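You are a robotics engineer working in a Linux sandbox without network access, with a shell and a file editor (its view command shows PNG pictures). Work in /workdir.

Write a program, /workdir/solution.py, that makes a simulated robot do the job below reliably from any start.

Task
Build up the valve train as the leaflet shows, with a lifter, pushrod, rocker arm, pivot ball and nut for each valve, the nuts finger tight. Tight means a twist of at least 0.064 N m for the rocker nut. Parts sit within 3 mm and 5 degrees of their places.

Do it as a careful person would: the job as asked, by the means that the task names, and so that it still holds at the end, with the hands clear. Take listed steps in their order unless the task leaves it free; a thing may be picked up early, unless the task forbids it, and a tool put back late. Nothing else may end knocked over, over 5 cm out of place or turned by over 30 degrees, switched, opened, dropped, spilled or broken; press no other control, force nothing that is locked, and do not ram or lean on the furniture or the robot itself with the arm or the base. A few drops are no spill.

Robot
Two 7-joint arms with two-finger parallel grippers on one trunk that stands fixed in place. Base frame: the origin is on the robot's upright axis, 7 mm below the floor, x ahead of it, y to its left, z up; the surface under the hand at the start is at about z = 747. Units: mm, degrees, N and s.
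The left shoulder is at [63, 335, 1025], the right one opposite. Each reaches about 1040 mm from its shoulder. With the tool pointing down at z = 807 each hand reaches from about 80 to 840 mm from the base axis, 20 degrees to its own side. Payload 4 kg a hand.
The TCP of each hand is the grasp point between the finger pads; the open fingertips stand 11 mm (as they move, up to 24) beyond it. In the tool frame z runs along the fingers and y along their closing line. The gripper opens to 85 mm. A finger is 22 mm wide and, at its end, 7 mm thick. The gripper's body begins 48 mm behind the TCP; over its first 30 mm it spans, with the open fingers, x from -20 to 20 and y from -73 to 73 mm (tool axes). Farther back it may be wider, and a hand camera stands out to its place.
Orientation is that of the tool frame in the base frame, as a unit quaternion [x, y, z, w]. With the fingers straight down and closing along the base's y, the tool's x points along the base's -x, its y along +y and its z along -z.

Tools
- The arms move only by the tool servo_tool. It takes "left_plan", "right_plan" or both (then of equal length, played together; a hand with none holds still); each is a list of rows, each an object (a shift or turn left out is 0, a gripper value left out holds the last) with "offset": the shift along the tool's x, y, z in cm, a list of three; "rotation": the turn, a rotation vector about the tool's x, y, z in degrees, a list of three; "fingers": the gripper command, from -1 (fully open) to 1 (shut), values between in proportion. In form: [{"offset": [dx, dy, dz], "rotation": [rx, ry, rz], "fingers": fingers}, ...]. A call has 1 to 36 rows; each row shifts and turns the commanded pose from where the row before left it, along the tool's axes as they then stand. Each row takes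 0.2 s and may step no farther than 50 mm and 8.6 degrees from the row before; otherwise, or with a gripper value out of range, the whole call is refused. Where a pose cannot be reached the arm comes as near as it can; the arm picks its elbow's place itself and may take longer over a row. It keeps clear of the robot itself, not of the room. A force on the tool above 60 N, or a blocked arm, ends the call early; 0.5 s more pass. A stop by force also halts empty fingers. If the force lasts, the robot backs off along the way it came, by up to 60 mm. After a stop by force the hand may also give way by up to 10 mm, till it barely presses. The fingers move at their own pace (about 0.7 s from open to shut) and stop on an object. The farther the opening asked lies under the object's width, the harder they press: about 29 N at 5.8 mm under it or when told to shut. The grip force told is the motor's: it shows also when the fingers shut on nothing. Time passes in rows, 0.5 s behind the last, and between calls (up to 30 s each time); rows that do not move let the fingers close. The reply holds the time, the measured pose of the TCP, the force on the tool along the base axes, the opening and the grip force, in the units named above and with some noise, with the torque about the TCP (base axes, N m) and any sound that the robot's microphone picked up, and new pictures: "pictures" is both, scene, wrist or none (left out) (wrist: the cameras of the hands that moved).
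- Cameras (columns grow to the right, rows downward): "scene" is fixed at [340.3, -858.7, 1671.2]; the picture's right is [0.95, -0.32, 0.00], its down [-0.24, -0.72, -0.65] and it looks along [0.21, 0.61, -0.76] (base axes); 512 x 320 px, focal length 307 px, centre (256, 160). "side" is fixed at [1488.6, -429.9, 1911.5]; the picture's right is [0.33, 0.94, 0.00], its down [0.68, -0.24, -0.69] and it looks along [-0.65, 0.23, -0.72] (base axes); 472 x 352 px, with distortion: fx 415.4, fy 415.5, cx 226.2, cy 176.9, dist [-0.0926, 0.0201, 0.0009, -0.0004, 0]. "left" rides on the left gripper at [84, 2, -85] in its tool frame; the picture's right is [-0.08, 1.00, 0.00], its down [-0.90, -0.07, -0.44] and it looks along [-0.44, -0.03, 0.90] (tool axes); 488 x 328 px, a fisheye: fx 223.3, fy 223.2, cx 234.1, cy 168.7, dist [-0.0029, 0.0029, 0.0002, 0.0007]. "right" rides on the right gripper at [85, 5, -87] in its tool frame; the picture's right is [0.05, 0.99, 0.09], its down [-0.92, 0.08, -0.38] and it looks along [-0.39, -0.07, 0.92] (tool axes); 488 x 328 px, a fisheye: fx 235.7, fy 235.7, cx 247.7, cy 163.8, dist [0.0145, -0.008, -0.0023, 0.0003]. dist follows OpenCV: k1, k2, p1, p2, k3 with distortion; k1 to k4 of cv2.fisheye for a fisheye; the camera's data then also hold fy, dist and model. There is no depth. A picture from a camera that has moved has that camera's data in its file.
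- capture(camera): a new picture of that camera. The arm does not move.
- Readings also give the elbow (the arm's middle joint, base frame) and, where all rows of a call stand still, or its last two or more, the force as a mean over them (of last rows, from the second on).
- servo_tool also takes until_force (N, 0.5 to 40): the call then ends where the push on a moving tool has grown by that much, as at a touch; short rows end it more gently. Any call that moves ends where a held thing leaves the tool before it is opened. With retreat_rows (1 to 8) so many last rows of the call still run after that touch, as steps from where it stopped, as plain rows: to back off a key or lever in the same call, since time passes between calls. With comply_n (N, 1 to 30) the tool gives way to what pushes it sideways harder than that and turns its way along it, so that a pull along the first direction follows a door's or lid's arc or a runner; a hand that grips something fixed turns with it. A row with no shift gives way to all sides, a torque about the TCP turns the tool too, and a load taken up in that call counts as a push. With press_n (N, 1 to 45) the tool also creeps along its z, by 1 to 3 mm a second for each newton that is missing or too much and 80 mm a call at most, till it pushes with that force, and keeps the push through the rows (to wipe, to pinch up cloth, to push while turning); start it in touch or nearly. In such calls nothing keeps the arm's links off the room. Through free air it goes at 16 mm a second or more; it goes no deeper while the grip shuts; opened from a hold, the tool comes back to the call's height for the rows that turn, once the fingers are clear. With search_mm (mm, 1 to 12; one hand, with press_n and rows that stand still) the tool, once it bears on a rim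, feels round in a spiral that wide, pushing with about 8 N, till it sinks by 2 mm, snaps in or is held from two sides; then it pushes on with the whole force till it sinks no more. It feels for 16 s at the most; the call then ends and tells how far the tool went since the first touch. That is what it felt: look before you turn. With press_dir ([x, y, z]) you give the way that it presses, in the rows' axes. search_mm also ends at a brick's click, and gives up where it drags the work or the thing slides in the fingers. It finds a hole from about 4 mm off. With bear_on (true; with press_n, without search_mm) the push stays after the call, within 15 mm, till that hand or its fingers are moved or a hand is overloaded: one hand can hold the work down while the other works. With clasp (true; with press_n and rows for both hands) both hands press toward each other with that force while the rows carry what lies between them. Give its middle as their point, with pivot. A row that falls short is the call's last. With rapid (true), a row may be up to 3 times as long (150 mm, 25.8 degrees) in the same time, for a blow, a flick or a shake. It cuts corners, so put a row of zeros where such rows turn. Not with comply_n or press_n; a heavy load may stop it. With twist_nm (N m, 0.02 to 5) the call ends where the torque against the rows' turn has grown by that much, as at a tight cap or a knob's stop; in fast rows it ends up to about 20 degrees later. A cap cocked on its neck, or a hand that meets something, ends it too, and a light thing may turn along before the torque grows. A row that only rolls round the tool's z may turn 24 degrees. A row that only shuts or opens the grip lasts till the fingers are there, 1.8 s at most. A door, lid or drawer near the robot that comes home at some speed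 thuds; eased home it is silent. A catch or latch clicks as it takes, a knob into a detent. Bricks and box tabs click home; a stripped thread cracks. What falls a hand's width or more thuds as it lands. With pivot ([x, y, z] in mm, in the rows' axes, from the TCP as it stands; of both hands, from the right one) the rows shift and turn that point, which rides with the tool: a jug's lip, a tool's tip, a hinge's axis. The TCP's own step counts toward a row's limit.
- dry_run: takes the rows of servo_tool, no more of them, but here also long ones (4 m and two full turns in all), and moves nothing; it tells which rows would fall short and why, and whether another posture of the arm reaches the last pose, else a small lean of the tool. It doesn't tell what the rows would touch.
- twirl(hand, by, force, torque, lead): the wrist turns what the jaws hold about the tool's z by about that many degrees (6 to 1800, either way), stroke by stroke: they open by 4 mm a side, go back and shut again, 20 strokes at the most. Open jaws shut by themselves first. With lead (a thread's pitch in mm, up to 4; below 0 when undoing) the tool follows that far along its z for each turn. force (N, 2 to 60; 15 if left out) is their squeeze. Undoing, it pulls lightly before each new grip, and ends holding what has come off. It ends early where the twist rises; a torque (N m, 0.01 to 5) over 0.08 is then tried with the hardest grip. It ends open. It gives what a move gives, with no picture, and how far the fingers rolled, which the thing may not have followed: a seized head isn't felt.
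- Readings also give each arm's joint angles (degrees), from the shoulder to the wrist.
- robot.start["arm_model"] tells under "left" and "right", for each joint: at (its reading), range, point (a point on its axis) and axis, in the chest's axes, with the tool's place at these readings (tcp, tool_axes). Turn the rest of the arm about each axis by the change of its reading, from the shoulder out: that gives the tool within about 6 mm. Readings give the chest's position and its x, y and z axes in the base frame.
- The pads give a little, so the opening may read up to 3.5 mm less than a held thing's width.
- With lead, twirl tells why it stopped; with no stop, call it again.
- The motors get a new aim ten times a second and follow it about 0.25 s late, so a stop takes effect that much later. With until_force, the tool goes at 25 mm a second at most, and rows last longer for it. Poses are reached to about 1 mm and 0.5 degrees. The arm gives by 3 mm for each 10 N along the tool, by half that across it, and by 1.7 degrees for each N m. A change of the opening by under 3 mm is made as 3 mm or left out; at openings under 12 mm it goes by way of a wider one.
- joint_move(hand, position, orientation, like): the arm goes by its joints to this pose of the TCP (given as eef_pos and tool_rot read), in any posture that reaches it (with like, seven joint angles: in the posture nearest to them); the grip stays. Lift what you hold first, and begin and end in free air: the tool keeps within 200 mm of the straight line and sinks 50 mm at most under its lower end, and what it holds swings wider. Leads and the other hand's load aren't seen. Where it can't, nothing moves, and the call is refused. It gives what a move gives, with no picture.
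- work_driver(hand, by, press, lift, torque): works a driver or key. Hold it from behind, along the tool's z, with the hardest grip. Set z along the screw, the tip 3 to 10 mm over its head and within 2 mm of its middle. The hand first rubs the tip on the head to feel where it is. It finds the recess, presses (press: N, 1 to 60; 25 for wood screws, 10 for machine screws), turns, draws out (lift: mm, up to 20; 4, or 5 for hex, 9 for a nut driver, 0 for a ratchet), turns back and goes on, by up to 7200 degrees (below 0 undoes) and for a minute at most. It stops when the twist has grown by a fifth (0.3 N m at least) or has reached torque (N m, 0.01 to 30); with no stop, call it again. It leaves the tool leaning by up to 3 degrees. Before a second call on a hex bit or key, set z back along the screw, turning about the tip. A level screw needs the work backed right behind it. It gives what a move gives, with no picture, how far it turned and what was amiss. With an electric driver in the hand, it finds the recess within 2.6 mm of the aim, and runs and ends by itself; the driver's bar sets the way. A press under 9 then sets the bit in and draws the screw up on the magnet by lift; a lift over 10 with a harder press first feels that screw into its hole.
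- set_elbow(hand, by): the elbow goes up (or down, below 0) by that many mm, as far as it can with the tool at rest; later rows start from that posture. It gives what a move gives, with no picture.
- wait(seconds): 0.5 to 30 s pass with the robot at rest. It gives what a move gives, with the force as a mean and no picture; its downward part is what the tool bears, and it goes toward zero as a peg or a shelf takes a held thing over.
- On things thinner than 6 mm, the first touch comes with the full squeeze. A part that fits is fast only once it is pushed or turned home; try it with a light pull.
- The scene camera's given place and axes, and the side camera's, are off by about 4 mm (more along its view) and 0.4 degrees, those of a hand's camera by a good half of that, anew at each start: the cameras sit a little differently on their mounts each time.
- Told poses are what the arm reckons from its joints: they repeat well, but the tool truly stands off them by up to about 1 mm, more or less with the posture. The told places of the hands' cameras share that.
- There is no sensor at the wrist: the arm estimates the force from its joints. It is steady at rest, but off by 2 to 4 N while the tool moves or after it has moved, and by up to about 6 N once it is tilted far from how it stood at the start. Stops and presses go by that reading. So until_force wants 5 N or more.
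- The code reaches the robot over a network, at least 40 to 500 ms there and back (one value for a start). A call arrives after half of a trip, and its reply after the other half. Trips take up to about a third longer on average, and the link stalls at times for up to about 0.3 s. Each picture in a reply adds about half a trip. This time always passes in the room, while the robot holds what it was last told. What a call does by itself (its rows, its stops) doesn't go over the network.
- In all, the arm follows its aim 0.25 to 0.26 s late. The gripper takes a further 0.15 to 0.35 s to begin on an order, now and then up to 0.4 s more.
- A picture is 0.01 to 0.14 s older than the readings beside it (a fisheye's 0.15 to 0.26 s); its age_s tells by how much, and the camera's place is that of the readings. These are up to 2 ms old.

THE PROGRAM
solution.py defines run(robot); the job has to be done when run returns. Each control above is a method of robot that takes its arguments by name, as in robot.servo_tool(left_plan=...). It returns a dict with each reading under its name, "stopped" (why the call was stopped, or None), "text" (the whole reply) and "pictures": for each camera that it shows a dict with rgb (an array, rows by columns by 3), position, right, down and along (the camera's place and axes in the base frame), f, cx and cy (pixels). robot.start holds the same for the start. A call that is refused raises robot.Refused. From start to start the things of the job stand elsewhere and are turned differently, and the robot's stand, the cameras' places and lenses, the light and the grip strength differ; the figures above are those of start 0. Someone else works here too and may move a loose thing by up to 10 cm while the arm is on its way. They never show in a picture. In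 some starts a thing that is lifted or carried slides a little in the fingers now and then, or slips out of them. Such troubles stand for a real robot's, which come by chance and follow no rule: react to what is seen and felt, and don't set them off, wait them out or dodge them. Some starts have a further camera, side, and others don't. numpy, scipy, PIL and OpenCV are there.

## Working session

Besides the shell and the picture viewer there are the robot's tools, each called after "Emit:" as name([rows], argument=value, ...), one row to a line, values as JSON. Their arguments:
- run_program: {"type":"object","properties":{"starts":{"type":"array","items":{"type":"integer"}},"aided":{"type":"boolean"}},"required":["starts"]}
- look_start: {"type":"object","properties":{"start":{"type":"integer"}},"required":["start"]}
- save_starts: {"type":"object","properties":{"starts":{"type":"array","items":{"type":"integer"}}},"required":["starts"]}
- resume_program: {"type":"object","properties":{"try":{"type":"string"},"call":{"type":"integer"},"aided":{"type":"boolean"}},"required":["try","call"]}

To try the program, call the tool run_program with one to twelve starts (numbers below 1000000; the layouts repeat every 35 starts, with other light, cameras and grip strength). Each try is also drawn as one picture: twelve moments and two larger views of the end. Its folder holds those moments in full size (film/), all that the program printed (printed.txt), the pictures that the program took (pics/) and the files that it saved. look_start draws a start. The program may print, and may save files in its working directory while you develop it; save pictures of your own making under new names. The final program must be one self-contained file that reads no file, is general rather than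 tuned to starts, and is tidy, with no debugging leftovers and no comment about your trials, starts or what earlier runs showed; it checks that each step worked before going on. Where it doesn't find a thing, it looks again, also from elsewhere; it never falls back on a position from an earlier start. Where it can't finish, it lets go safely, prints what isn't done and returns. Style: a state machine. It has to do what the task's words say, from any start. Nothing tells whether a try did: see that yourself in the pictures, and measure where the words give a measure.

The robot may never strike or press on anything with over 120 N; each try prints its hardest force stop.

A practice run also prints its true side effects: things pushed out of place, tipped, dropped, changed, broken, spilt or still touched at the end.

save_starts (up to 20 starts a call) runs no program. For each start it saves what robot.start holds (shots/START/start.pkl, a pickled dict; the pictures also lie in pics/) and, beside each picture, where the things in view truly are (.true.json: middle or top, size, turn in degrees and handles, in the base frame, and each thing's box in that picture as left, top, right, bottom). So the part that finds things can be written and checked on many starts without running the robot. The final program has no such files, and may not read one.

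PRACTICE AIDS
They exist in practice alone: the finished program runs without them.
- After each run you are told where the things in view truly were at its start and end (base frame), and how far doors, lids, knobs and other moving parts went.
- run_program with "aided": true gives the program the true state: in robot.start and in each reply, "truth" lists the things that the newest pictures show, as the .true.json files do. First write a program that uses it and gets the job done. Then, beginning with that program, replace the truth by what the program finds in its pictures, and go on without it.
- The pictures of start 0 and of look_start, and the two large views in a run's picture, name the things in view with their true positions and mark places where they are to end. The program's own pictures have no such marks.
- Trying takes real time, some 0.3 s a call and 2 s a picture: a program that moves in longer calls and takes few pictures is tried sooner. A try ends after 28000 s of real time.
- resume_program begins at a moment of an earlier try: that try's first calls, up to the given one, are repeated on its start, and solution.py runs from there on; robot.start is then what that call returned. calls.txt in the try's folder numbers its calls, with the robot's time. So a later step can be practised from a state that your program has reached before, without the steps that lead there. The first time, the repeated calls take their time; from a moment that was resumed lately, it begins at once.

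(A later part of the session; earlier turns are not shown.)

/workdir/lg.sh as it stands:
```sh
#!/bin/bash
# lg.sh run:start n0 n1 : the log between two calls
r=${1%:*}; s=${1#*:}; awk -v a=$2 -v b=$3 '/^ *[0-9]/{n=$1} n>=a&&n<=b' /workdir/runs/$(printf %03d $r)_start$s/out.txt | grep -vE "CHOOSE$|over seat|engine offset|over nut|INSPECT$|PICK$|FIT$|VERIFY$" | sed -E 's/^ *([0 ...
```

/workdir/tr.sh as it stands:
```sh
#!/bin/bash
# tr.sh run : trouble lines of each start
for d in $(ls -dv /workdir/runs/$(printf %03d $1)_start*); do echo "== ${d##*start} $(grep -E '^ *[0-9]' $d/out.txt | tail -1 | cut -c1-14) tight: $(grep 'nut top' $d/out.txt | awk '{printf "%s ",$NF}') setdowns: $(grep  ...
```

```bash
cd /workdir && cat src/j_steps.py
```

```text
# ---------------------------------------------------------------------------- single steps

TABLE_HEIGHT, THREAD_PITCH, FINGER_TIGHT = 740, 1.5, 0.11


def parked(bench, arm):
    side = np.sign(arm.shoulder[1])
    place = arm.shoulder + 420 * bearing(65 * side)
    return frame((*place[:2], bench.table_z + 400), bearing(65 * side - 90), -Z)


def tour(bench, arm, lap):
    """Pictures of this arm's half of the table; later laps look from nearer and from elsewhere."""
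    side = np.sign(arm.shoulder[1])
    ys = (0, 210, 420) if lap == 0 else (10 + 50 * (lap % 2), 190, 330, 470)
    front, back = (-170, 110) if lap == 0 else (-130 - 50 * (lap % 2), 70 + 70 * (lap % 2))
    stops = [((x, side * y, 0), 300 if lap else 410, -Z, -X) for x, row in ((front, ys), (back, ys[::-1])) for y in row]
    stops += [((0, 0, 170), 250, (0.5, -0.4 * side, -1), -side * Y), ((0, 0, 170), 250, (0.2, 0, -1), side * Y)]
    views = []
    for target, *how in stops:
        with contextlib.suppress(Trouble):
            views.append(bench.look_at(arm, apply(rigid(bench.engine), target), *how))
    return views


def measure_bench(bench, views):
    """Measures the engine, the cameras' mounts and the table from pictures taken with open fingers."""
    for mount in {view.mount for view in views}:
        mount.correct(spot_pads([view for view in views if view.mount is mount]))
    for view in views:
        mask_fingers(view, OPEN)
    engine = calibrate(views, bench.engine, (10, 8, 6, 4, 3, 2, 2, 1.5))
    note("engine", engine[:3, 3], "s%.3f" % scale_of(engine), agreement(views, ENGINE, engine))  # dev
    if agreement(views, ENGINE, engine) < 0.5:
        raise Trouble("the engine does not show clearly")
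    bench.engine, bench.table = engine, Table(views, engine)


def take_stock(bench, views, wanted):
    """Notes where the wanted parts lie, and other places worth a look, among them where parts lay before."""
    for view in views:
        view.screens = bench.table.screens
    found = find_parts(views, bench.table, wanted) if wanted else []
    earlier = [replace(part, score=0.6) for part in bench.loose if part.score > SURE]
    bench.loose, bench.hunches = [], []
    for kind, count in wanted.items():
        parts = sift(of_kind(kind, found + earlier))
        bench.loose += parts[:count]
        bench.hunches += parts[count:count + 5]
    note("found", [(p.kind.name[:3], round(p.score, 2)) for p in found if p.score < 0.7], len(found))  # dev


def close_views(bench, arm, place):
    """Two near pictures of a place, from either side of the line to the engine."""
    local = apply(inverse(bench.engine), place)
    inward = unit((apply(bench.engine, np.clip(local, *np.transpose(BLOCK))) - place) * (1, 1, 0) + 1e-3 * X)
    aside = np.cross(Z, inward)
    aside *= np.sign(aside @ (place - arm.pose[:3, 3]))
    return [bench.look_at(arm, place, 185, 0.33 * (inward + way * aside) - Z) for way in (1, -1)]


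def search(bench, views, kind, place, radius, count=1):
    """The parts of a kind that near pictures show about a place."""
    cells = bench.table.cells(2.5)
    cells = cells[np.linalg.norm((cells - place)[:, :2], axis=1) < radius]
    fixed = find_in_fixtures(views, bench.table, cells, [kind])
    lying = find_lying([view.halved() for view in views], bench.table, cells, {kind: count}, fixed)
    lying = [polished(views, bench.table, part) for part in lying]
    return sift(settled(bench.table, part) for part in fixed + [p for p in lying if not out_of_place(bench.table, p, 2)])


def seen_again(view, part):
    """The part as one more picture shows it, shifted and turned on its ground."""
    offsets = box(np.arange(-5, 5.1, 0.7), np.arange(-5, 5.1, 0.7), (0,))
    scores = likeness([view], part.kind, part.pose, offsets) - 0.02 * np.linalg.norm(offsets, axis=1)
    near = Part(part.kind, shift(offsets[scores.argmax()]) @ part.pose)
    return refine([view], near, (2, 1.5), (1, 1, 0.01, 0.01, 0.01, 3))


def seen_in_hand(view, held, upset):
    """The held part, slid and swivelled between the pads if a picture clearly shows it so.

    A part is likeliest to sag; only one that may have been upset is sought far from how it was taken.
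    """
    def swivelled(angle):
        return turn_about(17 * Z, angle * Y) @ held.pose

    play, travel = (1.0, 0) if held.kind is PUSHROD else (2.5, 7.2)
    slides = box(np.arange(-travel, travel + 0.1, 0.6), (0,), np.arange(-travel, travel + 0.1, 0.9))
    swivels = np.arange(-90, 90.1, play) if upset else np.arange(-15, 15.1, play / 2)
    moves = slides @ view.tool[:3, :3].T
    scores = np.array([likeness([view], held.kind, view.tool @ swivelled(angle), moves) for angle in swivels])
    change = np.hypot(np.linalg.norm(moves * np.where(moves * Z < 0, 0.45, 1), axis=1), 0.8 * swivels[:, None] / play)
    doubt = 0.13 * np.minimum(change, change ** 2)
    i, j = np.unravel_index((scores - (0.5 * np.tanh(2 * doubt) if upset else doubt)).argmax(), scores.shape)
    note("in hand", slides[j, ::2], swivels[i], "%.2f" % scores[i, j])  # dev
    return Part(held.kind, shift(slides[j]) @ swivelled(swivels[i]), scores[i, j]) if scores[i, j] > 0.6 else held


def engine_offset(bench, view, held=None):
    """How this one picture shows the engine shifted, which is the arm's own error in this posture."""
    def sights(values):
        return [(view, ENGINE, inverse(view.pose) @ shift(values) @ bench.engine)]

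    view.screens = [(part.kind.shape, part.pose) for part in bench.fitted.values()]
    view.screens += [(held.kind.shape, view.tool @ held.pose)] if held else []
    offset = align(sights, np.zeros(3), (0.7, 0.7, 0.4), (3, 2, 2))
    note("engine offset", offset)  # dev
    return shift(offset)


def grips_width(arm, width):
    return 0.85 * width - 3.5 < arm.gap < 1.16 * width + 1.5


def check_grip(arm, width):
    if not grips_width(arm, width):
        raise Trouble(f"the fingers stand {arm.gap:.0f} mm apart on a part {width:.0f} mm wide")


@contextlib.contextmanager
def retreating(arm, pose, gap):
    """Should the step go wrong, sets the fingers to this gap and draws the tool back to this pose."""
    try:
        yield
    except Trouble:
        with contextlib.suppress(Trouble):
            arm.open_to(gap)
            arm.move(pose, step=10)
        raise


def aim(bench, plan):
    """Goes over the planned part, and gives the plan as a last look corrects it."""
    arm, part = plan.arm, plan.part
    arm.open_to(plan.opening)
    bench.travel(arm, [plan.over()])
    view = bench.look(arm)
    seen = seen_again(view, part)
    note("hover", seen.centre - part.centre, "%.2f" % seen.score, shot=(view, seen))  # dev
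    bench.fingerprints += list(fingertips(plan.tool, np.array(plan.opening)))
    if seen.score < DOUBTFUL:
        if plan.push is not None:
            return plan
        raise Trouble(f"the {part.kind.name} is no longer where it was")
    steepness = unit(view.eye - part.centre)[2] ** 2
    slant = unit((view.eye - part.centre) * (1, 1, 0))
    moved = seen.centre - part.centre
    moved = shift(moved - (1 - steepness) * (moved @ slant) * slant)
    return replace(plan, part=Part(part.kind, moved @ part.pose), tool=moved @ plan.tool)


def reach_down(bench, plan):
    """Lowers the fingers to the planned pose, setting its height by touch if it is near the ground, and gives it."""
    arm, tool, drop, lower = plan.arm, plan.tool, bench.drop(plan.tool, plan.opening), 0.0
    arm.move(plan.over(0.8))
    blocked = arm.feel(plan.over(0.12), 5, 8) and arm.feel(plan.over(0.12), 2, 8)
    if drop < 3 and not blocked:
        arm.settle(shift(3 * Z) @ tool)
        if arm.feel(shift(-(drop + 4) * Z) @ tool):
            lower = tool[2, 3] - drop - arm.pose[2, 3]
    note("touch", "%.1f %.1f" % (drop, lower), blocked)  # dev
    if blocked or lower < -3:
        raise Trouble(f"the fingers met something above the {plan.part.kind.name}")
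    tool = shift(-lower * Z) @ tool
    arm.settle(tool)
    return tool


def take(bench, plan):
    """Goes down to the planned part and shuts the fingers on it."""
    arm = plan.arm
    with retreating(arm, plan.over(), plan.opening):
        tool = reach_down(bench, plan)
        error = (inverse(arm.pose) @ tool)[:3, 3] * (1, 0, 1)
        arm.open_to(0)
        note("gap %.1f of %.1f" % (arm.gap, plan.width), arm.reading("contact_force"))  # dev
        check_grip(arm, plan.width)
    arm.held = Part(plan.part.kind, shift(error) @ plan.held.pose)


def lift(bench, plan):
    """Lifts the part just taken off the ground or out of its sleeve."""
    arm, axis = plan.arm, plan.part.pose[:3, 2]
    if plan.part.kind is not PUSHROD:
        arm.move(shift(10 * Z) @ arm.pose, step=10)
    elif abs(axis[2]) > 0.8:
        arm.move(shift(42 * axis * np.sign(axis[2])) @ arm.pose, step=10)
    else:
        arm.move(arm.drawn_in(shift(150 * Z) @ arm.pose), step=10)
        view = bench.look(arm)
        check_grip(arm, plan.width)
        arm.held = seen_in_hand(view, arm.held, True)
        note("lifted", shot=(view, Part(arm.held.kind, view.tool @ arm.held.pose)))  # dev


def push_aside(bench, plan):
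    """Sets the shut fingers behind the planned part and pushes it along the ground."""
    arm = plan.arm
    with retreating(arm, plan.over(), 0):
        tool = reach_down(bench, plan)
    arm.feel(shift(plan.push) @ tool, 4, 10)
    note("pushed", arm.pose[:3, 3] - tool[:3, 3])  # dev
    arm.move(shift(Z - 3 * unit(plan.push)) @ arm.pose, hover_over(arm.pose, 1, PUSH_RISE), step=10)


def low_stops(bench, arm, goal):
    """Tool poses just above the table on the way to a high goal, from which a part would not fall far; best first."""
    sink = Part(arm.held.kind, goal @ arm.held.pose).bottom - bench.table_z - 45
    offsets = np.vstack([polygon(0, 0, -sink, radius, 16) for radius in (90, 130, 170)])
    poses = np.array([shift(offset) @ goal for offset in offsets])
    before, after, direct = (np.linalg.norm((a - b)[..., :2, 3], axis=-1)
                             for a, b in ((poses, arm.pose), (poses, goal), (goal, arm.pose)))
    useful = (sink > 100) & (before < direct) & (after < direct - 40) & (arm.strain(poses) < 0.9)
    for i in np.argsort(before + 1.5 * after):
        if useful[i] and bench.clearance(arm, poses[i], arm.hand)[0] >= TRAVEL_MARGIN - 1:
            yield poses[i]


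def bring(bench, arm, valve, width, upset):
    """Brings the held part over its seat, and gives the tool's poses for putting it there."""
    stations = on_valve(bench.engine, valve, FITTINGS[arm.held.kind].stations)
    options = itertools.islice(seatings(bench, arm, arm.held, width, [valve], 1.0), 5)
    goals = [stations[0] @ spin @ inverse(arm.held.pose) for _, _, spin in options]
    for stop in itertools.islice(low_stops(bench, arm, goals[0]) if goals else (), 3):
        if bench.route(arm, stop):
            bench.travel(arm, [stop])
            break
    stations = stations @ inverse(stations[0]) @ bench.travel(arm, goals) @ arm.held.pose
    view = bench.look(arm)
    check_grip(arm, width)
    arm.held = seen_in_hand(view, arm.held, upset)
    offset = engine_offset(bench, view, arm.held)
    note("over seat", shot=(view, Part(arm.held.kind, view.tool @ arm.held.pose), offset @ bench.engine))  # dev
    tools = offset @ stations @ inverse(arm.held.pose)
    if np.linalg.norm(rotation_between(arm.pose, tools[0])) > 10:
        raise Trouble(f"the {arm.held.kind.name} has turned in the fingers")
    arm.settle(tools[0])
    return tools


def slip_on(arm, goal, beyond, leeway):
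    """Lowers the held part into its bore or over its stud, feeling round if it bears too soon."""
    def height():
        return arm.pose[2, 3] - goal[2, 3]

    arm.feel(goal, 1.5)
    note("lowered", arm.pose[:3, 3] - goal[:3, 3], arm.reading("contact_force"))  # dev
    for width in 3, 5:
        if height() > leeway:
            arm.follow([], rest=3, press_n=7, search_mm=width, press_dir=list(-arm.pose[2, :3]))
            note("searched", arm.pose[:3, 3] - goal[:3, 3], arm.reading("contact_force"), str(arm.link.readings["stopped"])[30:70])  # dev
    if height() > leeway:
        raise Trouble(f"the {arm.held.kind.name} does not go down")
    for _ in range(3):
        if height() > beyond + 3:
            arm.feel(shift(-height() * Z) @ arm.pose, 1.5, 8)


def stand_in_cup(arm, above, upright, leaning):
    """Feels the pushrod's foot into the lifter's cup and leans the rod into its guide."""
    for aside in 0, 7, -7, 14, -14:
        error = shift(aside * bearing(heading(above[:3, 1]) + 90))
        if aside:
            arm.move(shift((above - arm.pose)[2, 3] * Z) @ arm.pose, error @ above, step=8)
        touched = arm.feel(error @ shift(-10 * Z) @ upright, 1.5)
        height = arm.pose[2, 3] - upright[2, 3]
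        note("foot", touched, arm.pose[:3, 3] - upright[:3, 3], arm.reading("contact_force"))  # dev
        if touched and abs(height) < 5:
            arm.move(shift(Z) @ arm.pose, shift(height * Z) @ leaning, step=4)
            return
    raise Trouble("the pushrod's foot missed the lifter's cup")


def back_off(bench, arm):
    """Draws the hand up or back, whichever leaves more room."""
    ways = [arm.drawn_in(pose) for pose in (shift(30 * Z) @ arm.pose, arm.pose @ shift(0, 0, -30))]
    rooms = [bench.clearance(arm, glide(arm.pose, way, 8)[1:], hand_balls(round(arm.gap))).min() for way in ways]
    arm.move(ways[np.minimum(rooms, 3).argmax()], step=10)


def let_go(arm, width):
    """Opens the fingers; gives the part as it was last held."""
    part = Part(arm.held.kind, arm.pose @ arm.held.pose, SURE)
    arm.open_to(width + 10)
    arm.held = None
    return part


def fit(bench, arm, valve, width, upset):
    """Puts the held part in its place, and gives it as it was last held."""
    kind = arm.held.kind
    tools = bring(bench, arm, valve, width, upset)
    with retreating(arm, tools[0], 0):
        if kind is PUSHROD:
            stand_in_cup(arm, *tools)
        else:
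            beyond, leeway = {LIFTER: (0, 19), ROCKER: (3, 11), BALL: (0, 3), NUT: (4, 7.5)}[kind]
            slip_on(arm, shift(-beyond * Z) @ tools[1], beyond, leeway)
    return let_go(arm, width)


def seated(bench, kind, valve):
    """A part as it sits once it has been put on."""
    ways = FITTINGS[kind]
    return Part(kind, on_valve(bench.engine, valve, ways.stations[-1] if kind is NUT else ways.seat), SURE)


def seat_views(bench, arm, part):
    """Pictures of a part on the engine: from where the hand is, then from ever better places."""
    yield bench.look(arm)
    for side in 0.3, -0.3:
        with contextlib.suppress(Trouble):
            yield bench.look_at(arm, part.centre, 200, rigid(bench.engine)[:3, :3] @ (0.6, side, -1))


def seen_in_place(view, part):
    """Whether the picture shows the part just where it should be."""
    turns = spins(24)[:4] if part.kind is NUT else spins(1)
    fits = [refine([view], Part(part.kind, part.pose @ spin), (3, 2), (1, 1, 1, 1, 1, 3)) for spin in turns]
    seen = best_first(fits)[0]
    note("seated", "%.2f" % seen.score, seen.centre - part.centre, rotation_between(part.pose, seen.pose), shot=(view, part))  # dev
    return seen.score > 0.42 and np.linalg.norm(seen.centre - part.centre) < 4


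def free_spots(bench, arm, taker):
    """Tool poses that set the held part down on bare table within easy reach of the taker, best first."""
    spots_ = bench.table.cells(30, 70)
    around = np.vstack([polygon(0, 0, 22, 25, 6), polygon(0, 0, 22, 55, 12), polygon(0, 0, 90, 90, 16)])
    room = bench.room((spots_[:, None] + around).reshape(-1, 3), np.full(len(spots_) * len(around), 20.0))
    spots_ = spots_[(room.reshape(len(spots_), -1).min(1) > 0) & (spots_[:, 2] < bench.table_z + 1)]
    tool = resting_turn(arm.held)[0]
    lying = Part(arm.held.kind, tool @ arm.held.pose)
    fingers = hand_balls(round(arm.gap + 10))
    lowest = min(lying.bottom, (apply(tool, fingers[:, :3])[:, 2] - fingers[:, 3]).min())
    turns = spins(12) @ shift(*-lying.centre[:2], 6 - lowest) @ tool
    tools = np.array([shift(spot) @ turns for spot in spots_]).reshape(-1, 4, 4)
    probes = np.array([turn(180 * Y) @ turn(35 * bearing(way)) for way in range(0, 360, 90)])
    awkward = [np.minimum(*(taker.strain(shift(spot + 30 * Z) @ probes @ spin) for spin in spins(2))).mean()
               for spot in spots_]
    strain = arm.strain(tools)
    costs = np.linalg.norm(tools[:, :3, 3] - arm.pose[:3, 3], axis=1) + 400 * np.repeat(awkward, 12) + 100 * strain
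    costs += 0.5 * np.abs(arm.postures(tools)[2] - arm.joints).max(1)
    for i in np.argsort(costs):
        if strain[i] < 0.9 and bench.clearance(arm, tools[i], fingers)[0] > 5:
            yield tools[i]


def set_down(bench, arm, taker):
    """Lays the held part on the table, as nearly the right way up as the hand allows."""
    above = bench.travel(arm, free_spots(bench, arm, taker))
    arm.feel(shift(-16 * Z) @ above)
    arm.move(shift(0.7 * Z) @ arm.pose)
    return let_go(arm, arm.gap + 4)


def nut_grips(arm, nut):
    """Tool poses from which this arm can turn the nut, each with its cost, best first."""
    grip = frame(nut.centre + 3 * Z, nut.pose[:3, 0], -Z) @ spins(6)
    hinge = bearing(heading(nut.centre - arm.shoulder) - 90)
    leans = np.repeat(np.arange(9), len(grip))
    grips = np.concatenate([turn_about(grip[0, :3, 3], lean * hinge) @ grip for lean in range(9)]) @ shift(-17 * Z)
    strain, rolls = arm.strain(grips @ shift(-20 * Z)), np.abs(arm.postures(grips)[2][:, 6])
    costs = 20 * strain + 4 * leans + 0.1 * rolls
    return [(costs[i], grips[i]) for i in np.argsort(costs) if strain[i] < 1.05 and rolls[i] < 60]


def run_down(bench, arm, grip):
    """Turns a nut down its stud from this tool pose, and tells whether it came finger tight."""
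    scale = scale_of(bench.engine)
    arm.open_to(30 * scale)
    bench.travel(arm, [grip @ shift(-22 * Z)])
    grip = engine_offset(bench, arm.look()) @ grip
    above = grip @ shift(-20 * Z)
    arm.settle(above)
    with retreating(arm, above, 30 * scale):
        if arm.feel(grip, 4, 8):
            raise Trouble("the fingers met something on their way round the nut")
        arm.settle(grip)
        for _ in range(6):
            reply = arm.link.call("twirl", hand=arm.side, by=720, lead=THREAD_PITCH * scale, torque=FINGER_TIGHT)
            note("twirl", reply["fingers rolled"], arm.pose[:3, 3] - grip[:3, 3], arm.joints.round(), reply["stopped"])  # dev
            if reply["stopped"]:
                break
    arm.move(shift((above - arm.pose)[:3, 3]) @ arm.pose, step=10)
    return "torque asked for" in str(reply["stopped"])


def feel_top(arm, seat):
    """How far the shut fingers feel the top of a nut above where it is when the nut is on this seat."""
    def proud():
        return apply(arm.pose, tip_reach(0) * Z)[2] - apply(seat, NUT.shape.high)[2]

    arm.open_to(0)
    above = arm.pose
    arm.feel(above @ shift((proud() + 7) * Z))
    height = proud()
    note("nut top", "%.1f" % height)  # dev
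    arm.move(above, step=10)
    return height
```

```bash
cd /workdir && ./lg.sh 20:34 490 560 200 2>&1 | tail -50
```

```text
490 seated 0.77 [0.1 0.2 0. ] [ 0.1 -0.1 -0.1]
496 inspect pivot ball [ 300.1 -149.5 741.7] 1.00 [(([-0. , -0.6, 0. ]), 1.2)]
496 plan r c2 p-15 r-0 w21 o16 v2
500 hover [-0.1 0.4 0. ] 1.00
504 touch -0.2 0.0 False
506 gap 20.7 of 20.9 [-1.2 3.5 0.3]
511 in hand [0.6 0. ] -1.25 0.94
513 lowered [ 0.1 -0. 0.4] [0.8 3. 0. ]
516 seated 0.86 [0. 0.8 0.3] [-0.1 -0. 0.1]
521 inspect pivot ball [569.5 -69.8 750.3] 0.86 [(([-3.9, 1.3, 3.9]), 0.78)]
INSPECT: no way to take the pivot ball
521 RECOVER
526 inspect pivot ball [565.5 -68.5 754.2] 0.60 [(([ 0.2, 0.6, -0. ]), 0.78)]
INSPECT: no way to take the pivot ball
526 RECOVER
531 inspect pivot ball [565.7 -67.8 754.2] 0.50 [(([ 0.6, 0.3, -0.1]), 0.66)]
INSPECT: no way to take the pivot ball
531 RECOVER
536 inspect pivot ball [566.3 -67.5 754. ] 0.40 [(([-0.1, -0.2, 0.1]), 0.78)]
INSPECT: no way to take the pivot ball
536 RECOVER
537 SURVEY
```

```bash
cd /workdir && cat src/i_planning.py src/h_bench.py
```

```text
# ---------------------------------------------------------------------------- planning

PAD_HALF_WIDTH, TIP_CLEARANCE, HOVER, PUSH_RISE, STEEPEST = 11.0, 1.5, 45.0, 16.0, 60


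@dataclass
class Fitting:
    """How a kind of part is held and where it goes; poses are those for a valve at y = 0."""
    pinches: list
    symmetries: np.ndarray
    seat: np.ndarray
    stations: list


def pinches(points, directions, width, cost=0.0):
    """Ways to pinch a part, as (point between the pads, closing line, width, cost)."""
    return [(point, direction, width, cost) for point in points for direction in directions]


def fitting(ways, symmetries, seat, hover, release):
    return Fitting(ways, symmetries, seat, [shift(hover * Z) @ seat, shift(release * Z) @ seat])


def pushrod_at(lean, lift=0.0):
    return shift(BORE_X, 0, 76.3 + lift) @ turn(lean * Y) @ shift(0, 0, 66.4)


def fittings():
    around, either_end = polygon(0, 0, 0, 1, 24), np.concatenate([spins(24), spins(24) @ turn(180 * Y)])
    return {
        LIFTER: fitting(pinches([17 * Z], around, 21.5) + pinches([-17 * Z], around[::2], 21.5, 30),
                        spins(24), shift(BORE_X, 0, 54.2), 42, 7),
        PUSHROD: Fitting(pinches([60 * Z, -60 * Z], around, 7.9), either_end, pushrod_at(16),
                         [pushrod_at(4, 20), pushrod_at(4), pushrod_at(14, 1)]),
        ROCKER: fitting(pinches([Z - 4 * X], (Y, -Y), 26.3) + pinches([Z - 16 * X, Z + 10 * X], (Y, -Y), 26.3, 8)
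                        + pinches([2 * Z - 29 * X, 2 * Z + 27 * X], (Y, -Y), 26.3, 20)
                        + pinches([7 * Z - 4 * X], (Y, -Y), 26.3, 5) + pinches([-5 * X], (Z, -Z), 18.2)
                        + pinches(box((-5.5,), (-12, 12), (6,)), (Y, -Y), 2.3, 25),
                        spins(1), shift(5.6, 0, 209), 41, 0),
        BALL: fitting(pinches([3.5 * Z], around, 19.5), spins(24), shift(0, 0, 208), 38, 19),
        NUT: fitting(pinches([3 * Z, -3 * Z], around[::4], 16.2) + pinches([3 * Z, -3 * Z], around[2::4], 18.7, 4)
                     + pinches([0 * Z], (Z, -Z), 24.4, 10), either_end, shift(0, 0, 227), 28, 10),
    }


FITTINGS = fittings()


@dataclass
class Plan:
    """Which hand takes a part, how, and to which valve; with no valve it is only set down or pushed aside."""
    cost: float
    arm: Arm
    part: Part
    tool: np.ndarray
    width: float
    opening: int
    valve: int = None
    push: np.ndarray = None

    @property
    def held(self):
        return Part(self.part.kind, inverse(self.tool) @ self.part.pose)

    def over(self, share=1.0):
        return hover_over(self.tool, share) if self.push is None else hover_over(self.tool, share, PUSH_RISE)


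def hover_over(tool, share=1.0, rise=4.0):
    """The tool's pose so far along the way back from a part, which begins with a rise."""
    return shift(min(7.5 * share, 1) * rise * Z) @ tool @ shift(0, 0, -HOVER * share)


def on_valve(engine, valve, pose):
    return engine @ shift(0, VALVE_YS[valve], 0) @ pose


def grasps(part, rolls):
    """Tool poses that pinch the part above the ground it lies on, with their widths and costs."""
    pitch, aside, short = box(range(-STEEPEST, STEEPEST + 1, 5), (-6, -3, 0, 3, 6, 8), (-3, 0, 3)).T
    pitches = np.array([turn(angle * Y) for angle in pitch])
    sine, cosine = np.abs(pitches[:, 0, 2]), pitches[:, 2, 2]
    tools, widths, costs = [np.zeros((0, 4, 4))], [[]], [[]]
    for (point, direction, width, cost), roll in itertools.product(FITTINGS[part.kind].pinches, rolls):
        point, across = apply(part.pose, point), unit(part.pose[:3, :3] @ direction)
        upright = frame(point, across, across[2] * across - Z) @ turn(roll * X)
        width = width * scale_of(part.pose) + 0.15 * abs(roll)
        if abs(across[2]) < 0.55 and width < OPEN - 5 and point[2] > part.centre[2] - 12:
            height = point[2] - part.bottom - TIP_CLEARANCE - abs(upright[2, 1]) * (width / 2 + 10)
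            depth = (height - (PAD_HALF_WIDTH - aside) * sine) / cosine
            depth = np.where(short < 0, depth, np.minimum(depth, 9)) - short
            inset = np.minimum(depth, PAD_HALF_WIDTH - np.abs(aside))
            poses = upright @ pitches
            poses[:, :3, 3] += ((np.where(pitch < 0, -1, 1) * aside)[:, None] * poses[:, :3, 0]
                                + (depth - tip_reach(width))[:, None] * poses[:, :3, 2])
            cost += lean_cost(poses) + 0.8 * (9 - inset) ** 2 + 0.3 * np.abs(aside) + 60 * abs(upright[2, 1])
            usable = (inset > 1.5) & (depth <= 9)
            tools.append(poses[usable])
            costs.append(cost[usable])
            widths.append(np.full(usable.sum(), width))
    return map(np.concatenate, (tools, widths, costs))


def fingertips(tools, gaps):
    """For each tool pose and opening, the middles of both fingertips."""
    middles = tools[..., :3, 3] + tip_reach(gaps)[..., None] * tools[..., :3, 2]
    return np.array([middles + side * gaps[..., None] * tools[..., :3, 1] for side in (-0.5, 0.5)])


def lean_cost(tools):
    return 0.004 * np.degrees(np.arccos(np.clip(-tools[:, 2, 2], -1, 1))) ** 2


def seatings(bench, arm, held, width, valves, margin=3.0):
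    """The ways in which a held part can go to a seat, as (cost, valve, the part's turn), best first."""
    ways = FITTINGS[held.kind]
    choices = list(itertools.product(valves, ways.symmetries))
    tools = np.array([on_valve(bench.engine, valve, ways.stations) @ spin for valve, spin in choices])
    tools = tools @ inverse(held.pose)
    strain = arm.strain(tools).reshape(len(tools), -1).max(1)
    askew = 1 - np.abs(tools[:, 0, :3, 1] @ unit(bench.engine[:3, 1]))
    costs = 12 * strain + lean_cost(tools[:, 0]) + (60 if held.kind is PUSHROD else 8) * askew
    costs += 15 * (held.kind is PUSHROD) * (tools[:, 0, :3, 0] @ bench.engine[:3, 0] > 0)
    possible = (strain < 1.1 - 0.05 * margin) & (tools[:, 0, 2, 2] < -0.2)
    order = np.argsort(costs)
    for batch in np.split(order[possible[order]], [2, 40])[:2]:
        for station in range(len(ways.stations)):
            batch = batch[bench.leaves(margin, arm, tools[batch, station], hand_balls(round(width + 10)))]
        yield from ((costs[i], *choices[i]) for i in batch if arm.can_glide(tools[i]))


def resting_turn(held):
    """The tool's turn for setting a held part down, and the tilt that the part is then left with."""
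    axis = unit(held.pose[:3, 2])
    up = unit(axis[2] * axis - Z + 1e-3 * X) if held.kind in (PUSHROD, NUT) else axis
    lean = angle_between(up, -Z)
    hinge = unit(np.cross(up, -Z) + 1e-6 * Y)
    return turn(180 * Y) @ turn(min(lean, STEEPEST) * hinge), max(lean - STEEPEST, 0)


def free_grasps(bench, arm, part, rolls):
    """Plans for the grasps that the arm can reach and has room for, cheapest first."""
    tools, widths, costs = grasps(part, rolls)
    strain = np.maximum(arm.strain(tools), arm.strain(hover_over(tools)))

    def with_slack(slack, margin, extra):
        openings = np.minimum(np.round(widths + slack), OPEN)
        tips = fingertips(tools, openings)
        repeats = sum(np.exp(-((tips - spot) ** 2).sum(-1) / 15).sum(0) for spot in bench.fingerprints)
        totals = costs + extra + 12 * strain + 25 * repeats
        order = np.argsort(totals)
        trials = [(shift((margin + 1) * way), 0, 0.3) for way in polygon(0, 0, 0, 1, 5)]
        trials += [(np.eye(4), share, margin) for share in (1, 0.15, 0.4, 0.7)]
        for batch in np.split(order[strain[order] < 0.95], 8 * 2 ** np.arange(13)):
            free = np.ones(len(batch), bool)
            for opening, (error, share, room) in itertools.product(set(openings[batch]), trials):
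                tried = free & (openings[batch] == opening)
                free[tried] = bench.leaves(room, arm, error @ hover_over(tools[batch[tried]], share), hand_balls(opening))
            yield from (Plan(totals[i], arm, part, tools[i], widths[i], openings[i]) for i in batch[free])

    return heapq.merge(with_slack(16, 4, 0), with_slack(8, 3, 12), with_slack(7, 0.5, 35), key=lambda plan: plan.cost)


def direct_plan(bench, arm, part, valves):
    """The cheapest way for this arm to take the part straight to one of the valves; None if there is none."""
    best, tried = None, set()
    for plan in free_grasps(bench, arm, part, (0,)):
        if best and plan.cost > best.cost - 3:
            break
        alike = *(8 * plan.held.pose[:3, 2]).round(), part.kind is ROCKER and plan.held.pose[1, 1].round()
        if alike not in tried and plan.width > 5:
            tried.add(alike)
            for extra, valve, _ in itertools.islice(seatings(bench, arm, plan.held, plan.width, valves), 1):
                if best is None or plan.cost + extra < best.cost:
                    best = replace(plan, cost=plan.cost + extra, valve=valve)
    return best


def shifting_plan(bench, arm, part):
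    """The cheapest way for this arm to take the part and set it down the right way up; None if there is none."""
    best = None
    for plan in itertools.islice(free_grasps(bench, arm, part, (0, -12, 12, -24, 24)), 3000):
        if best and plan.cost >= best.cost:
            break
        plan.cost += 2 * resting_turn(plan.held)[1]
        if best is None or plan.cost < best.cost:
            best = plan
    return best


def pushes(part, way):
    """Tool poses in which the shut fingers stand just behind a part, with their costs."""
    leans = np.vstack([0 * Z, *(polygon(0, 0, 0, 7 * step, 8 * step) for step in range(1, 8))])
    tools = np.concatenate([turn(lean) @ frame(0 * Z, way, -Z) @ spins(24) for lean in leans])
    axes = frame(0 * Z, way, Z)[:3, :3]
    tips = box((-11, 0, 11), (-6.5, 6.5), tip_reach(0) - np.arange(0, 16, 5)) @ tools[:, :3, :3].swapaxes(1, 2) @ axes
    corners = apply(part.pose, part.kind.shape.corners) @ axes
    lowest = tips[..., 2].min(1)
    ahead = np.where(tips[..., 2] < lowest[:, None] + np.ptp(corners[:, 2]) - 2, tips[..., 1], -np.inf)
    face = np.where(ahead > ahead.max(1, keepdims=True) - 2, tips[..., 0], np.nan)
    left, right = np.nanmin(face, 1), np.nanmax(face, 1)
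    behind = corners[:, 0].mean(), corners[:, 1].min() - 5, part.bottom + TIP_CLEARANCE
    tools[:, :3, 3] = (behind - np.column_stack([(left + right) / 2, ahead.max(1), lowest])) @ axes.T
    costs = lean_cost(tools) + 22 - right + left
    asides = np.array([0, -4, 4, -8, 8])
    return (np.concatenate([shift(aside * axes[:, 0]) @ tools for aside in asides]),
            (costs + 8 * np.maximum(np.abs(asides[:, None]) + 6 - (right - left) / 2, 0)).ravel())


def pushing_plan(bench, arm, part):
    """The cheapest push with this arm's shut fingers to where the part can be taken; None if there is none."""
    without, hand = copy.copy(bench), hand_balls(0)
    without.loose = [other for other in bench.loose if other is not part]
    ways, plans = polygon(0, 0, 0, 1, 8) @ rigid(bench.engine)[:3, :3].T, []
    for length, way in itertools.product((35, 70, 120), ways):
        track = np.concatenate([part.core + along * way + 2 * Z for along in range(0, length + 1, 5)])
        if without.room(track, np.zeros(len(track))).min() < 1 or distance_from(*bench.table.top, track).max() > -20:
            continue
        tools, costs = pushes(part, way)
        free = np.maximum(arm.strain(hover_over(tools, 1, PUSH_RISE)), arm.strain(shift(length * way) @ tools)) < 0.95
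        for along in np.linspace(0, length, 8):
            free[free] = without.leaves(1.5, arm, shift(along * way + Z) @ tools[free], hand)
        for share in 1, 0.5, 0.15, 0.05:
            free[free] = bench.leaves(1.5, arm, hover_over(tools[free], share, PUSH_RISE), hand)
        moved = Part(part.kind, shift(length * way) @ part.pose)
        moved.pose = shift(sunk(bench.table, moved) * Z) @ moved.pose
        if free.any() and next(free_grasps(without, arm, moved, (0,)), None):
            best = np.where(free, costs, np.inf).argmin()
            plans.append(Plan(costs[best] + length / 2, arm, part, tools[best], 0, 0, push=length * way))
    return min(plans, key=lambda plan: plan.cost, default=None)
# ---------------------------------------------------------------------------- free room

TRAVEL_MARGIN = 16.0
UNSURVEYED = Shape([box((-2000, 2000), (-2000, 2000), (0, 260))])
TRUNK = Shape([box((-50, 170), (-460, 460), (650, 760)), post(0, 0, 45, (760, 2000)),
               post(60, 330, 60, (760, 1090)), post(60, -330, 60, (760, 1090))])


class Bench:
    """What is known of the work and of the things about it."""

    def __init__(self, engine):
        self.engine = engine
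        self.table = None
        self.loose, self.hunches, self.fitted = [], [], {}
        self.fingerprints = []
        self.cramped = False

    @property
    def table_z(self):
        return self.engine[2, 3]

    def solids(self):
        fixtures = self.table.screens if self.table else [(UNSURVEYED, self.engine)]
        parts = [*self.loose, *self.fitted.values()]
        return fixtures + [(part.kind.shape, part.pose) for part in parts]

    def room(self, centres, radii):
        """The free room about each ball, exact up to the travel margin; when cramped, with less berth for clutter."""
        room, reach = centres[:, 2] - self.table_z, radii + TRAVEL_MARGIN
        low, high = centres.min(0) - reach.max(), centres.max(0) + reach.max()
        for shape, pose in [(TRUNK, np.eye(4)), *self.solids()] + ([self.table.clutter] if self.table else []):
            corners = apply(pose, box(*zip(shape.low, shape.high)))
            if (corners.min(0) < high).all() and (corners.max(0) > low).all():
                near = np.maximum(corners.min(0) - centres, centres - corners.max(0)).max(1) < reach
                spare = 8 * (self.cramped and isinstance(shape, Relief))
                room[near] = np.minimum(room[near], distance_from(shape, pose, centres[near], reach[near]) + spare)
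        return np.minimum(room - radii, TRAVEL_MARGIN)

    def clearance(self, arm, poses, hand):
        """For each tool pose, the least room left about the hand's balls and the forearm."""
        poses = np.reshape(poses, (-1, 4, 4))
        elbow, wrist, _ = arm.postures(poses)
        forearm = wrist[:, None] + np.linspace(0.15, 1, 6)[:, None] * (elbow - wrist)[:, None]
        centres = np.concatenate([hand[:, :3] @ poses[:, :3, :3].swapaxes(1, 2) + poses[:, None, :3, 3], forearm], 1)
        radii = np.tile(np.concatenate([hand[:, 3], np.full(6, 55.0)]), len(poses))
        return self.room(centres.reshape(-1, 3), radii).reshape(len(poses), -1).min(1)

    def drop(self, tool, gap):
        """How far the fingertips stand above the ground."""
        tips = apply(tool, box((-11, 0, 11), (-gap / 2 - 6.5, -gap / 2, gap / 2, gap / 2 + 6.5), (tip_reach(gap),)))
        return (tips - self.table.ground(tips))[:, 2].min()

    def leaves(self, margin, arm, poses, hand, all_or_none=False):
        """Whether each tool pose leaves this margin; the bulky end of the hand is tried first."""
        free = np.ones(len(poses), bool)
        for piece in np.array_split(hand[::-1], min(1 + len(poses) // 12, 6)):
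            if free.any() and (free.all() or not all_or_none):
                free[free] = self.clearance(arm, poses[free], piece) > margin
        return free

    def can_glide(self, arm, start, goal, hand, margin):
        poses = glide(start, goal, 10, 4)
        return arm.can_glide(poses) and self.clearance(arm, poses, hand).min() >= margin

    def climb(self, arm, pose, level, hand):
        """The corners of a free way from a tool pose to open air at a level; None if there is none."""
        outward = unit(self.engine[:3, 0]) * np.sign(apply(inverse(self.engine), pose[:3, 3])[0])
        for porch in pose, pose @ shift(-40 * Z), pose @ shift(-90 * Z), shift(60 * outward) @ pose:
            top = arm.drawn_in(shift(0, 0, level - porch[2, 3]) @ porch) if level > porch[2, 3] else porch
            at_pose, at_porch, at_top = self.clearance(arm, [pose, porch, top], hand) - 1
            if (at_top >= TRAVEL_MARGIN - 2 and self.can_glide(arm, pose, porch, hand, min(at_pose, 4))
                    and self.can_glide(arm, porch, top, hand, min(at_porch, 8))):
                return [pose, porch, top]
        return None

    def can_swing(self, arm, joints, hand, margin):
        return all(self.leaves(margin, arm, arm.sweep(a, b), hand, all_or_none=True).all()
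                   for a, b in zip(joints, joints[1:]))

    def route(self, arm, goal):
        """A low free way to a tool pose, as the poses on its way up, across and down; None if there is none."""
        start, hand = arm.pose, arm.hand
        margin = min(*self.clearance(arm, [start, goal], hand) - 1, 8)
        if arm.miss(goal) < 60 and self.can_glide(arm, start, goal, hand, margin):
            return [goal], [], []
        ends = []
        for level in np.arange(min(start[2, 3], goal[2, 3]), self.table_z + 600, 30):
            up = self.climb(arm, start, level, hand)
            ends.append(up and (down := self.climb(arm, goal, level, hand)) and (up, down))
            ways = [(*pair, []) for pair in ends[-1:] if pair]
            if level > max(start[2, 3], goal[2, 3]) + 30:
                ways += [(*pair, vias) for pair in ends[-3:-2] if pair for vias in arm.detours(pair[0][-1], pair[1][-1])]
            for up, down, vias in ways:
                if self.can_swing(arm, arm.postures([up[-1], *vias, down[-1]])[2], hand, TRAVEL_MARGIN - 3):
                    return up[1:], [*vias, down[-1]], down[-2::-1]
        return None

    def travel(self, arm, goals):
        """Takes the tool to the first of these poses that a free way leads to, and gives that pose."""
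        for goal in itertools.islice(goals, 5):
            if way := self.route(arm, goal):
                up, across, down = way
                arm.move(*up)
                for pose in across:
                    plain = arm.postures([arm.pose, pose])[2]
                    if not (self.can_swing(arm, [arm.joints, plain[1]], arm.hand, 6) and arm.swing(pose)):
                        arm.move(*arm.sweep(*arm.postures([arm.pose, pose])[2])[2:-1:2], pose)
                arm.move(*down)
                return goal
        raise NoWay(f"no free way for the {arm.side} hand")

    def vantages(self, arm, target, distance, sight, facing):
        """Tool poses from which the hand camera sees the target about along the line of sight, best first."""
        lens = inverse(arm.camera @ turn(8 * X))
        leans = [(0, 0), *itertools.product((10, 20, 30, 42), range(0, 360, 30))]
        poses, costs = [], []
        for (tilt, around), farther in itertools.product(leans, (0, 50, 110)):
            eye = frame(target, Y, sight) @ turn(tilt * bearing(around)) @ shift(0, 0, -distance - farther)
            aims = apply(inverse(self.engine), np.vstack([polygon(*target, 10, 4), eye[:3, 3]]))
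            cameras = eye @ spins(18)
            poses.append(cameras @ lens)
            costs.append(tilt + 0.4 * farther + 100 * ENGINE_BULK.hides(aims[:-1], aims[-1]).mean()
                         - 18 * cameras[:, :3, 1] @ facing)
        poses, costs = np.concatenate(poses), np.concatenate(costs)
        strain = arm.strain(poses)
        costs += 8 * strain + 0.05 * np.abs(arm.postures(poses)[2][:, 6] - arm.joints[6])
        for i in np.argsort(costs):
            if strain[i] < 0.9 and self.clearance(arm, poses[i], arm.hand)[0] >= TRAVEL_MARGIN - 1:
                yield poses[i]

    def look(self, arm):
        view = arm.look()
        view.screens = self.table.screens if self.table else []
        return view

    def look_at(self, arm, target, distance, sight=-Z, facing=0 * X):
        self.travel(arm, self.vantages(arm, target, distance, sight, facing))
        return self.look(arm)
```

Emit:
resume_program(try="020_start34", call=516, aided=true)

```text
start 34: the program ran to its end; ended at 1382 s after 77 calls; force stops 0; side effects: none; picture: runs/021_start34/film.png
truly, at the start (base frame, mm): hydraulic lifter middle [439.0, 33.0, 771.0], turned -160.0 degrees; pushrod middle [514.0, 280.0, 822.0], turned -155.0 degrees; pressed rocker arm middle [378.0, 5.0, 751.0], turned 170.0 degrees; pivot ball middle [569.0, -70.0, 750.0], turned 8.0 degrees; hydraulic lifter middle [614.0, 226.0, 763.0], turned -86.0 degrees; pushrod middle [521.0, 219.0, 822.0], turned -93.0 degrees; pressed rocker arm middle [498.0, -464.0, 756.0], turned -160.0 degrees; pivot ball middle [300.0, -150.0, 742.0], turned -125.0 degrees; hydraulic lifter middle [424.0, 378.0, 763.0], turned 64.0 degrees; pushrod middle [508.0, 165.0, 822.0],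 turned -103.0 degrees; pressed rocker arm middle [641.0, -223.0, 746.0], turned -28.0 degrees; pivot ball middle [315.0, -231.0, 742.0], turned 83.0 degrees; hydraulic lifter middle [547.0, 240.0, 774.0], turned -35.0 degrees; pushrod middle [515.0, 111.0, 822.0], turned -93.0 degrees; pressed rocker arm middle [251.0, -458.0, 746.0], turned 177.0 degrees; rocker nut middle [564.0, -350.0, 744.0], turned -55.0 degrees
truly, at the end (base frame, mm): hydraulic lifter middle [425.0, -15.0, 793.0], turned -62.0 degrees; pushrod middle [438.0, -136.0, 885.0], turned -92.0 degrees; pressed rocker arm middle [494.0, -19.0, 959.0], turned -93.0 degrees; pivot ball middle [585.0, -136.0, 742.0], turned -18.0 degrees; hydraulic lifter middle [422.0, -72.0, 793.0], turned -173.0 degrees; pushrod middle [441.0, -72.0, 885.0], turned 83.0 degrees; pressed rocker arm middle [486.0, -194.0, 959.0], turned -93.0 degrees; pivot ball middle [486.0, -75.0, 959.0], turned -84.0 degrees; hydraulic lifter middle [415.0, -190.0, 793.0], turned 150.0 degrees; pushrod middle [444.0, -16.0, 885.0], turned -23.0 degrees; pressed rocker arm middle [494.0, -75.0, 960.0], turned -93.0 degrees; pivot ball middle [483.0, -138.0, 959.0], turned 22.0 degrees; hydraulic lifter middle [418.0, -134.0, 793.0], turned 120.0 degrees; pushrod middle [434.0, -191.0, 885.0], turned -54.0 degrees; pressed rocker arm middle [488.0, -137.0, 959.0], turned -93.0 degrees; pivot ball middle [480.0, -194.0, 959.0], turned -152.0 degrees
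```

```bash
cd /workdir; ./tr.sh 21; ./lg.sh 21:34 0 9999 170 | tail -70
```

```text
== 34  585 1360  90  tight:  setdowns: 11
   557 FIT: no free way for the right hand
   559 FIT: no free way for the right hand
   561 FIT: no free way for the right hand
   563 FIT: no free way for the right hand
   565 SET_DOWN: no free way for the right hand
   567 SET_DOWN: no free way for the right hand
   569 SET_DOWN: no free way for the right hand
   571 SET_DOWN: no free way for the right hand
   573 SET_DOWN: no free way for the right hand
   575 SET_DOWN: no free way for the right hand
   577 SET_DOWN: no free way for the right hand
   579 SET_DOWN: no free way for the right hand
   581 SET_DOWN: no free way for the right hand
   583 SET_DOWN: no free way for the right hand
   585 SET_DOWN: no free way for the right hand
   ND  1 x pivot ball not put on 4 x nut not put on
521 inspect pivot ball [569.5 -69.8 750.3] 0.86 [(([ 0.9, 0.1, -0. ]), 0.84)]
521 plan r c176 p-42 r-13 w0 o0 vNone push [ -4. -70. 0.]
521 PUSH
527 hover [-0.9 1.3 -0. ] 0.65
531 touch 1.5 0.0 False
534 pushed [ -3.7 -69. -0.7]
543 inspect pivot ball [ 566.5 -139.6 750.3] 0.84 [(([-0.9, 3.2, 0. ]), 0.85)]
543 plan r c79 p-30 r0 w21 o7 v3
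549 hover [-0.9 0.6 0. ] 0.66
554 touch -0.7 -0.1 False
556 gap 20.7 of 20.9 [0.7 1.3 1.8]
FIT: no free way for the right hand
557 RECOVER
FIT: no free way for the right hand
559 RECOVER
FIT: no free way for the right hand
561 RECOVER
FIT: no free way for the right hand
563 RECOVER
565 SET_DOWN
SET_DOWN: no free way for the right hand
565 RECOVER
567 SET_DOWN
SET_DOWN: no free way for the right hand
567 RECOVER
569 SET_DOWN
SET_DOWN: no free way for the right hand
569 RECOVER
571 SET_DOWN
SET_DOWN: no free way for the right hand
571 RECOVER
573 SET_DOWN
SET_DOWN: no free way for the right hand
573 RECOVER
575 SET_DOWN
SET_DOWN: no free way for the right hand
575 RECOVER
577 SET_DOWN
SET_DOWN: no free way for the right hand
577 RECOVER
579 SET_DOWN
SET_DOWN: no free way for the right hand
579 RECOVER
581 SET_DOWN
SET_DOWN: no free way for the right hand
581 RECOVER
583 SET_DOWN
SET_DOWN: no free way for the right hand
583 RECOVER
585 SET_DOWN
SET_DOWN: no free way for the right hand
585 FINISH
Not done: 1 x pivot ball not put on
Not done: 4 x nut not put on
```

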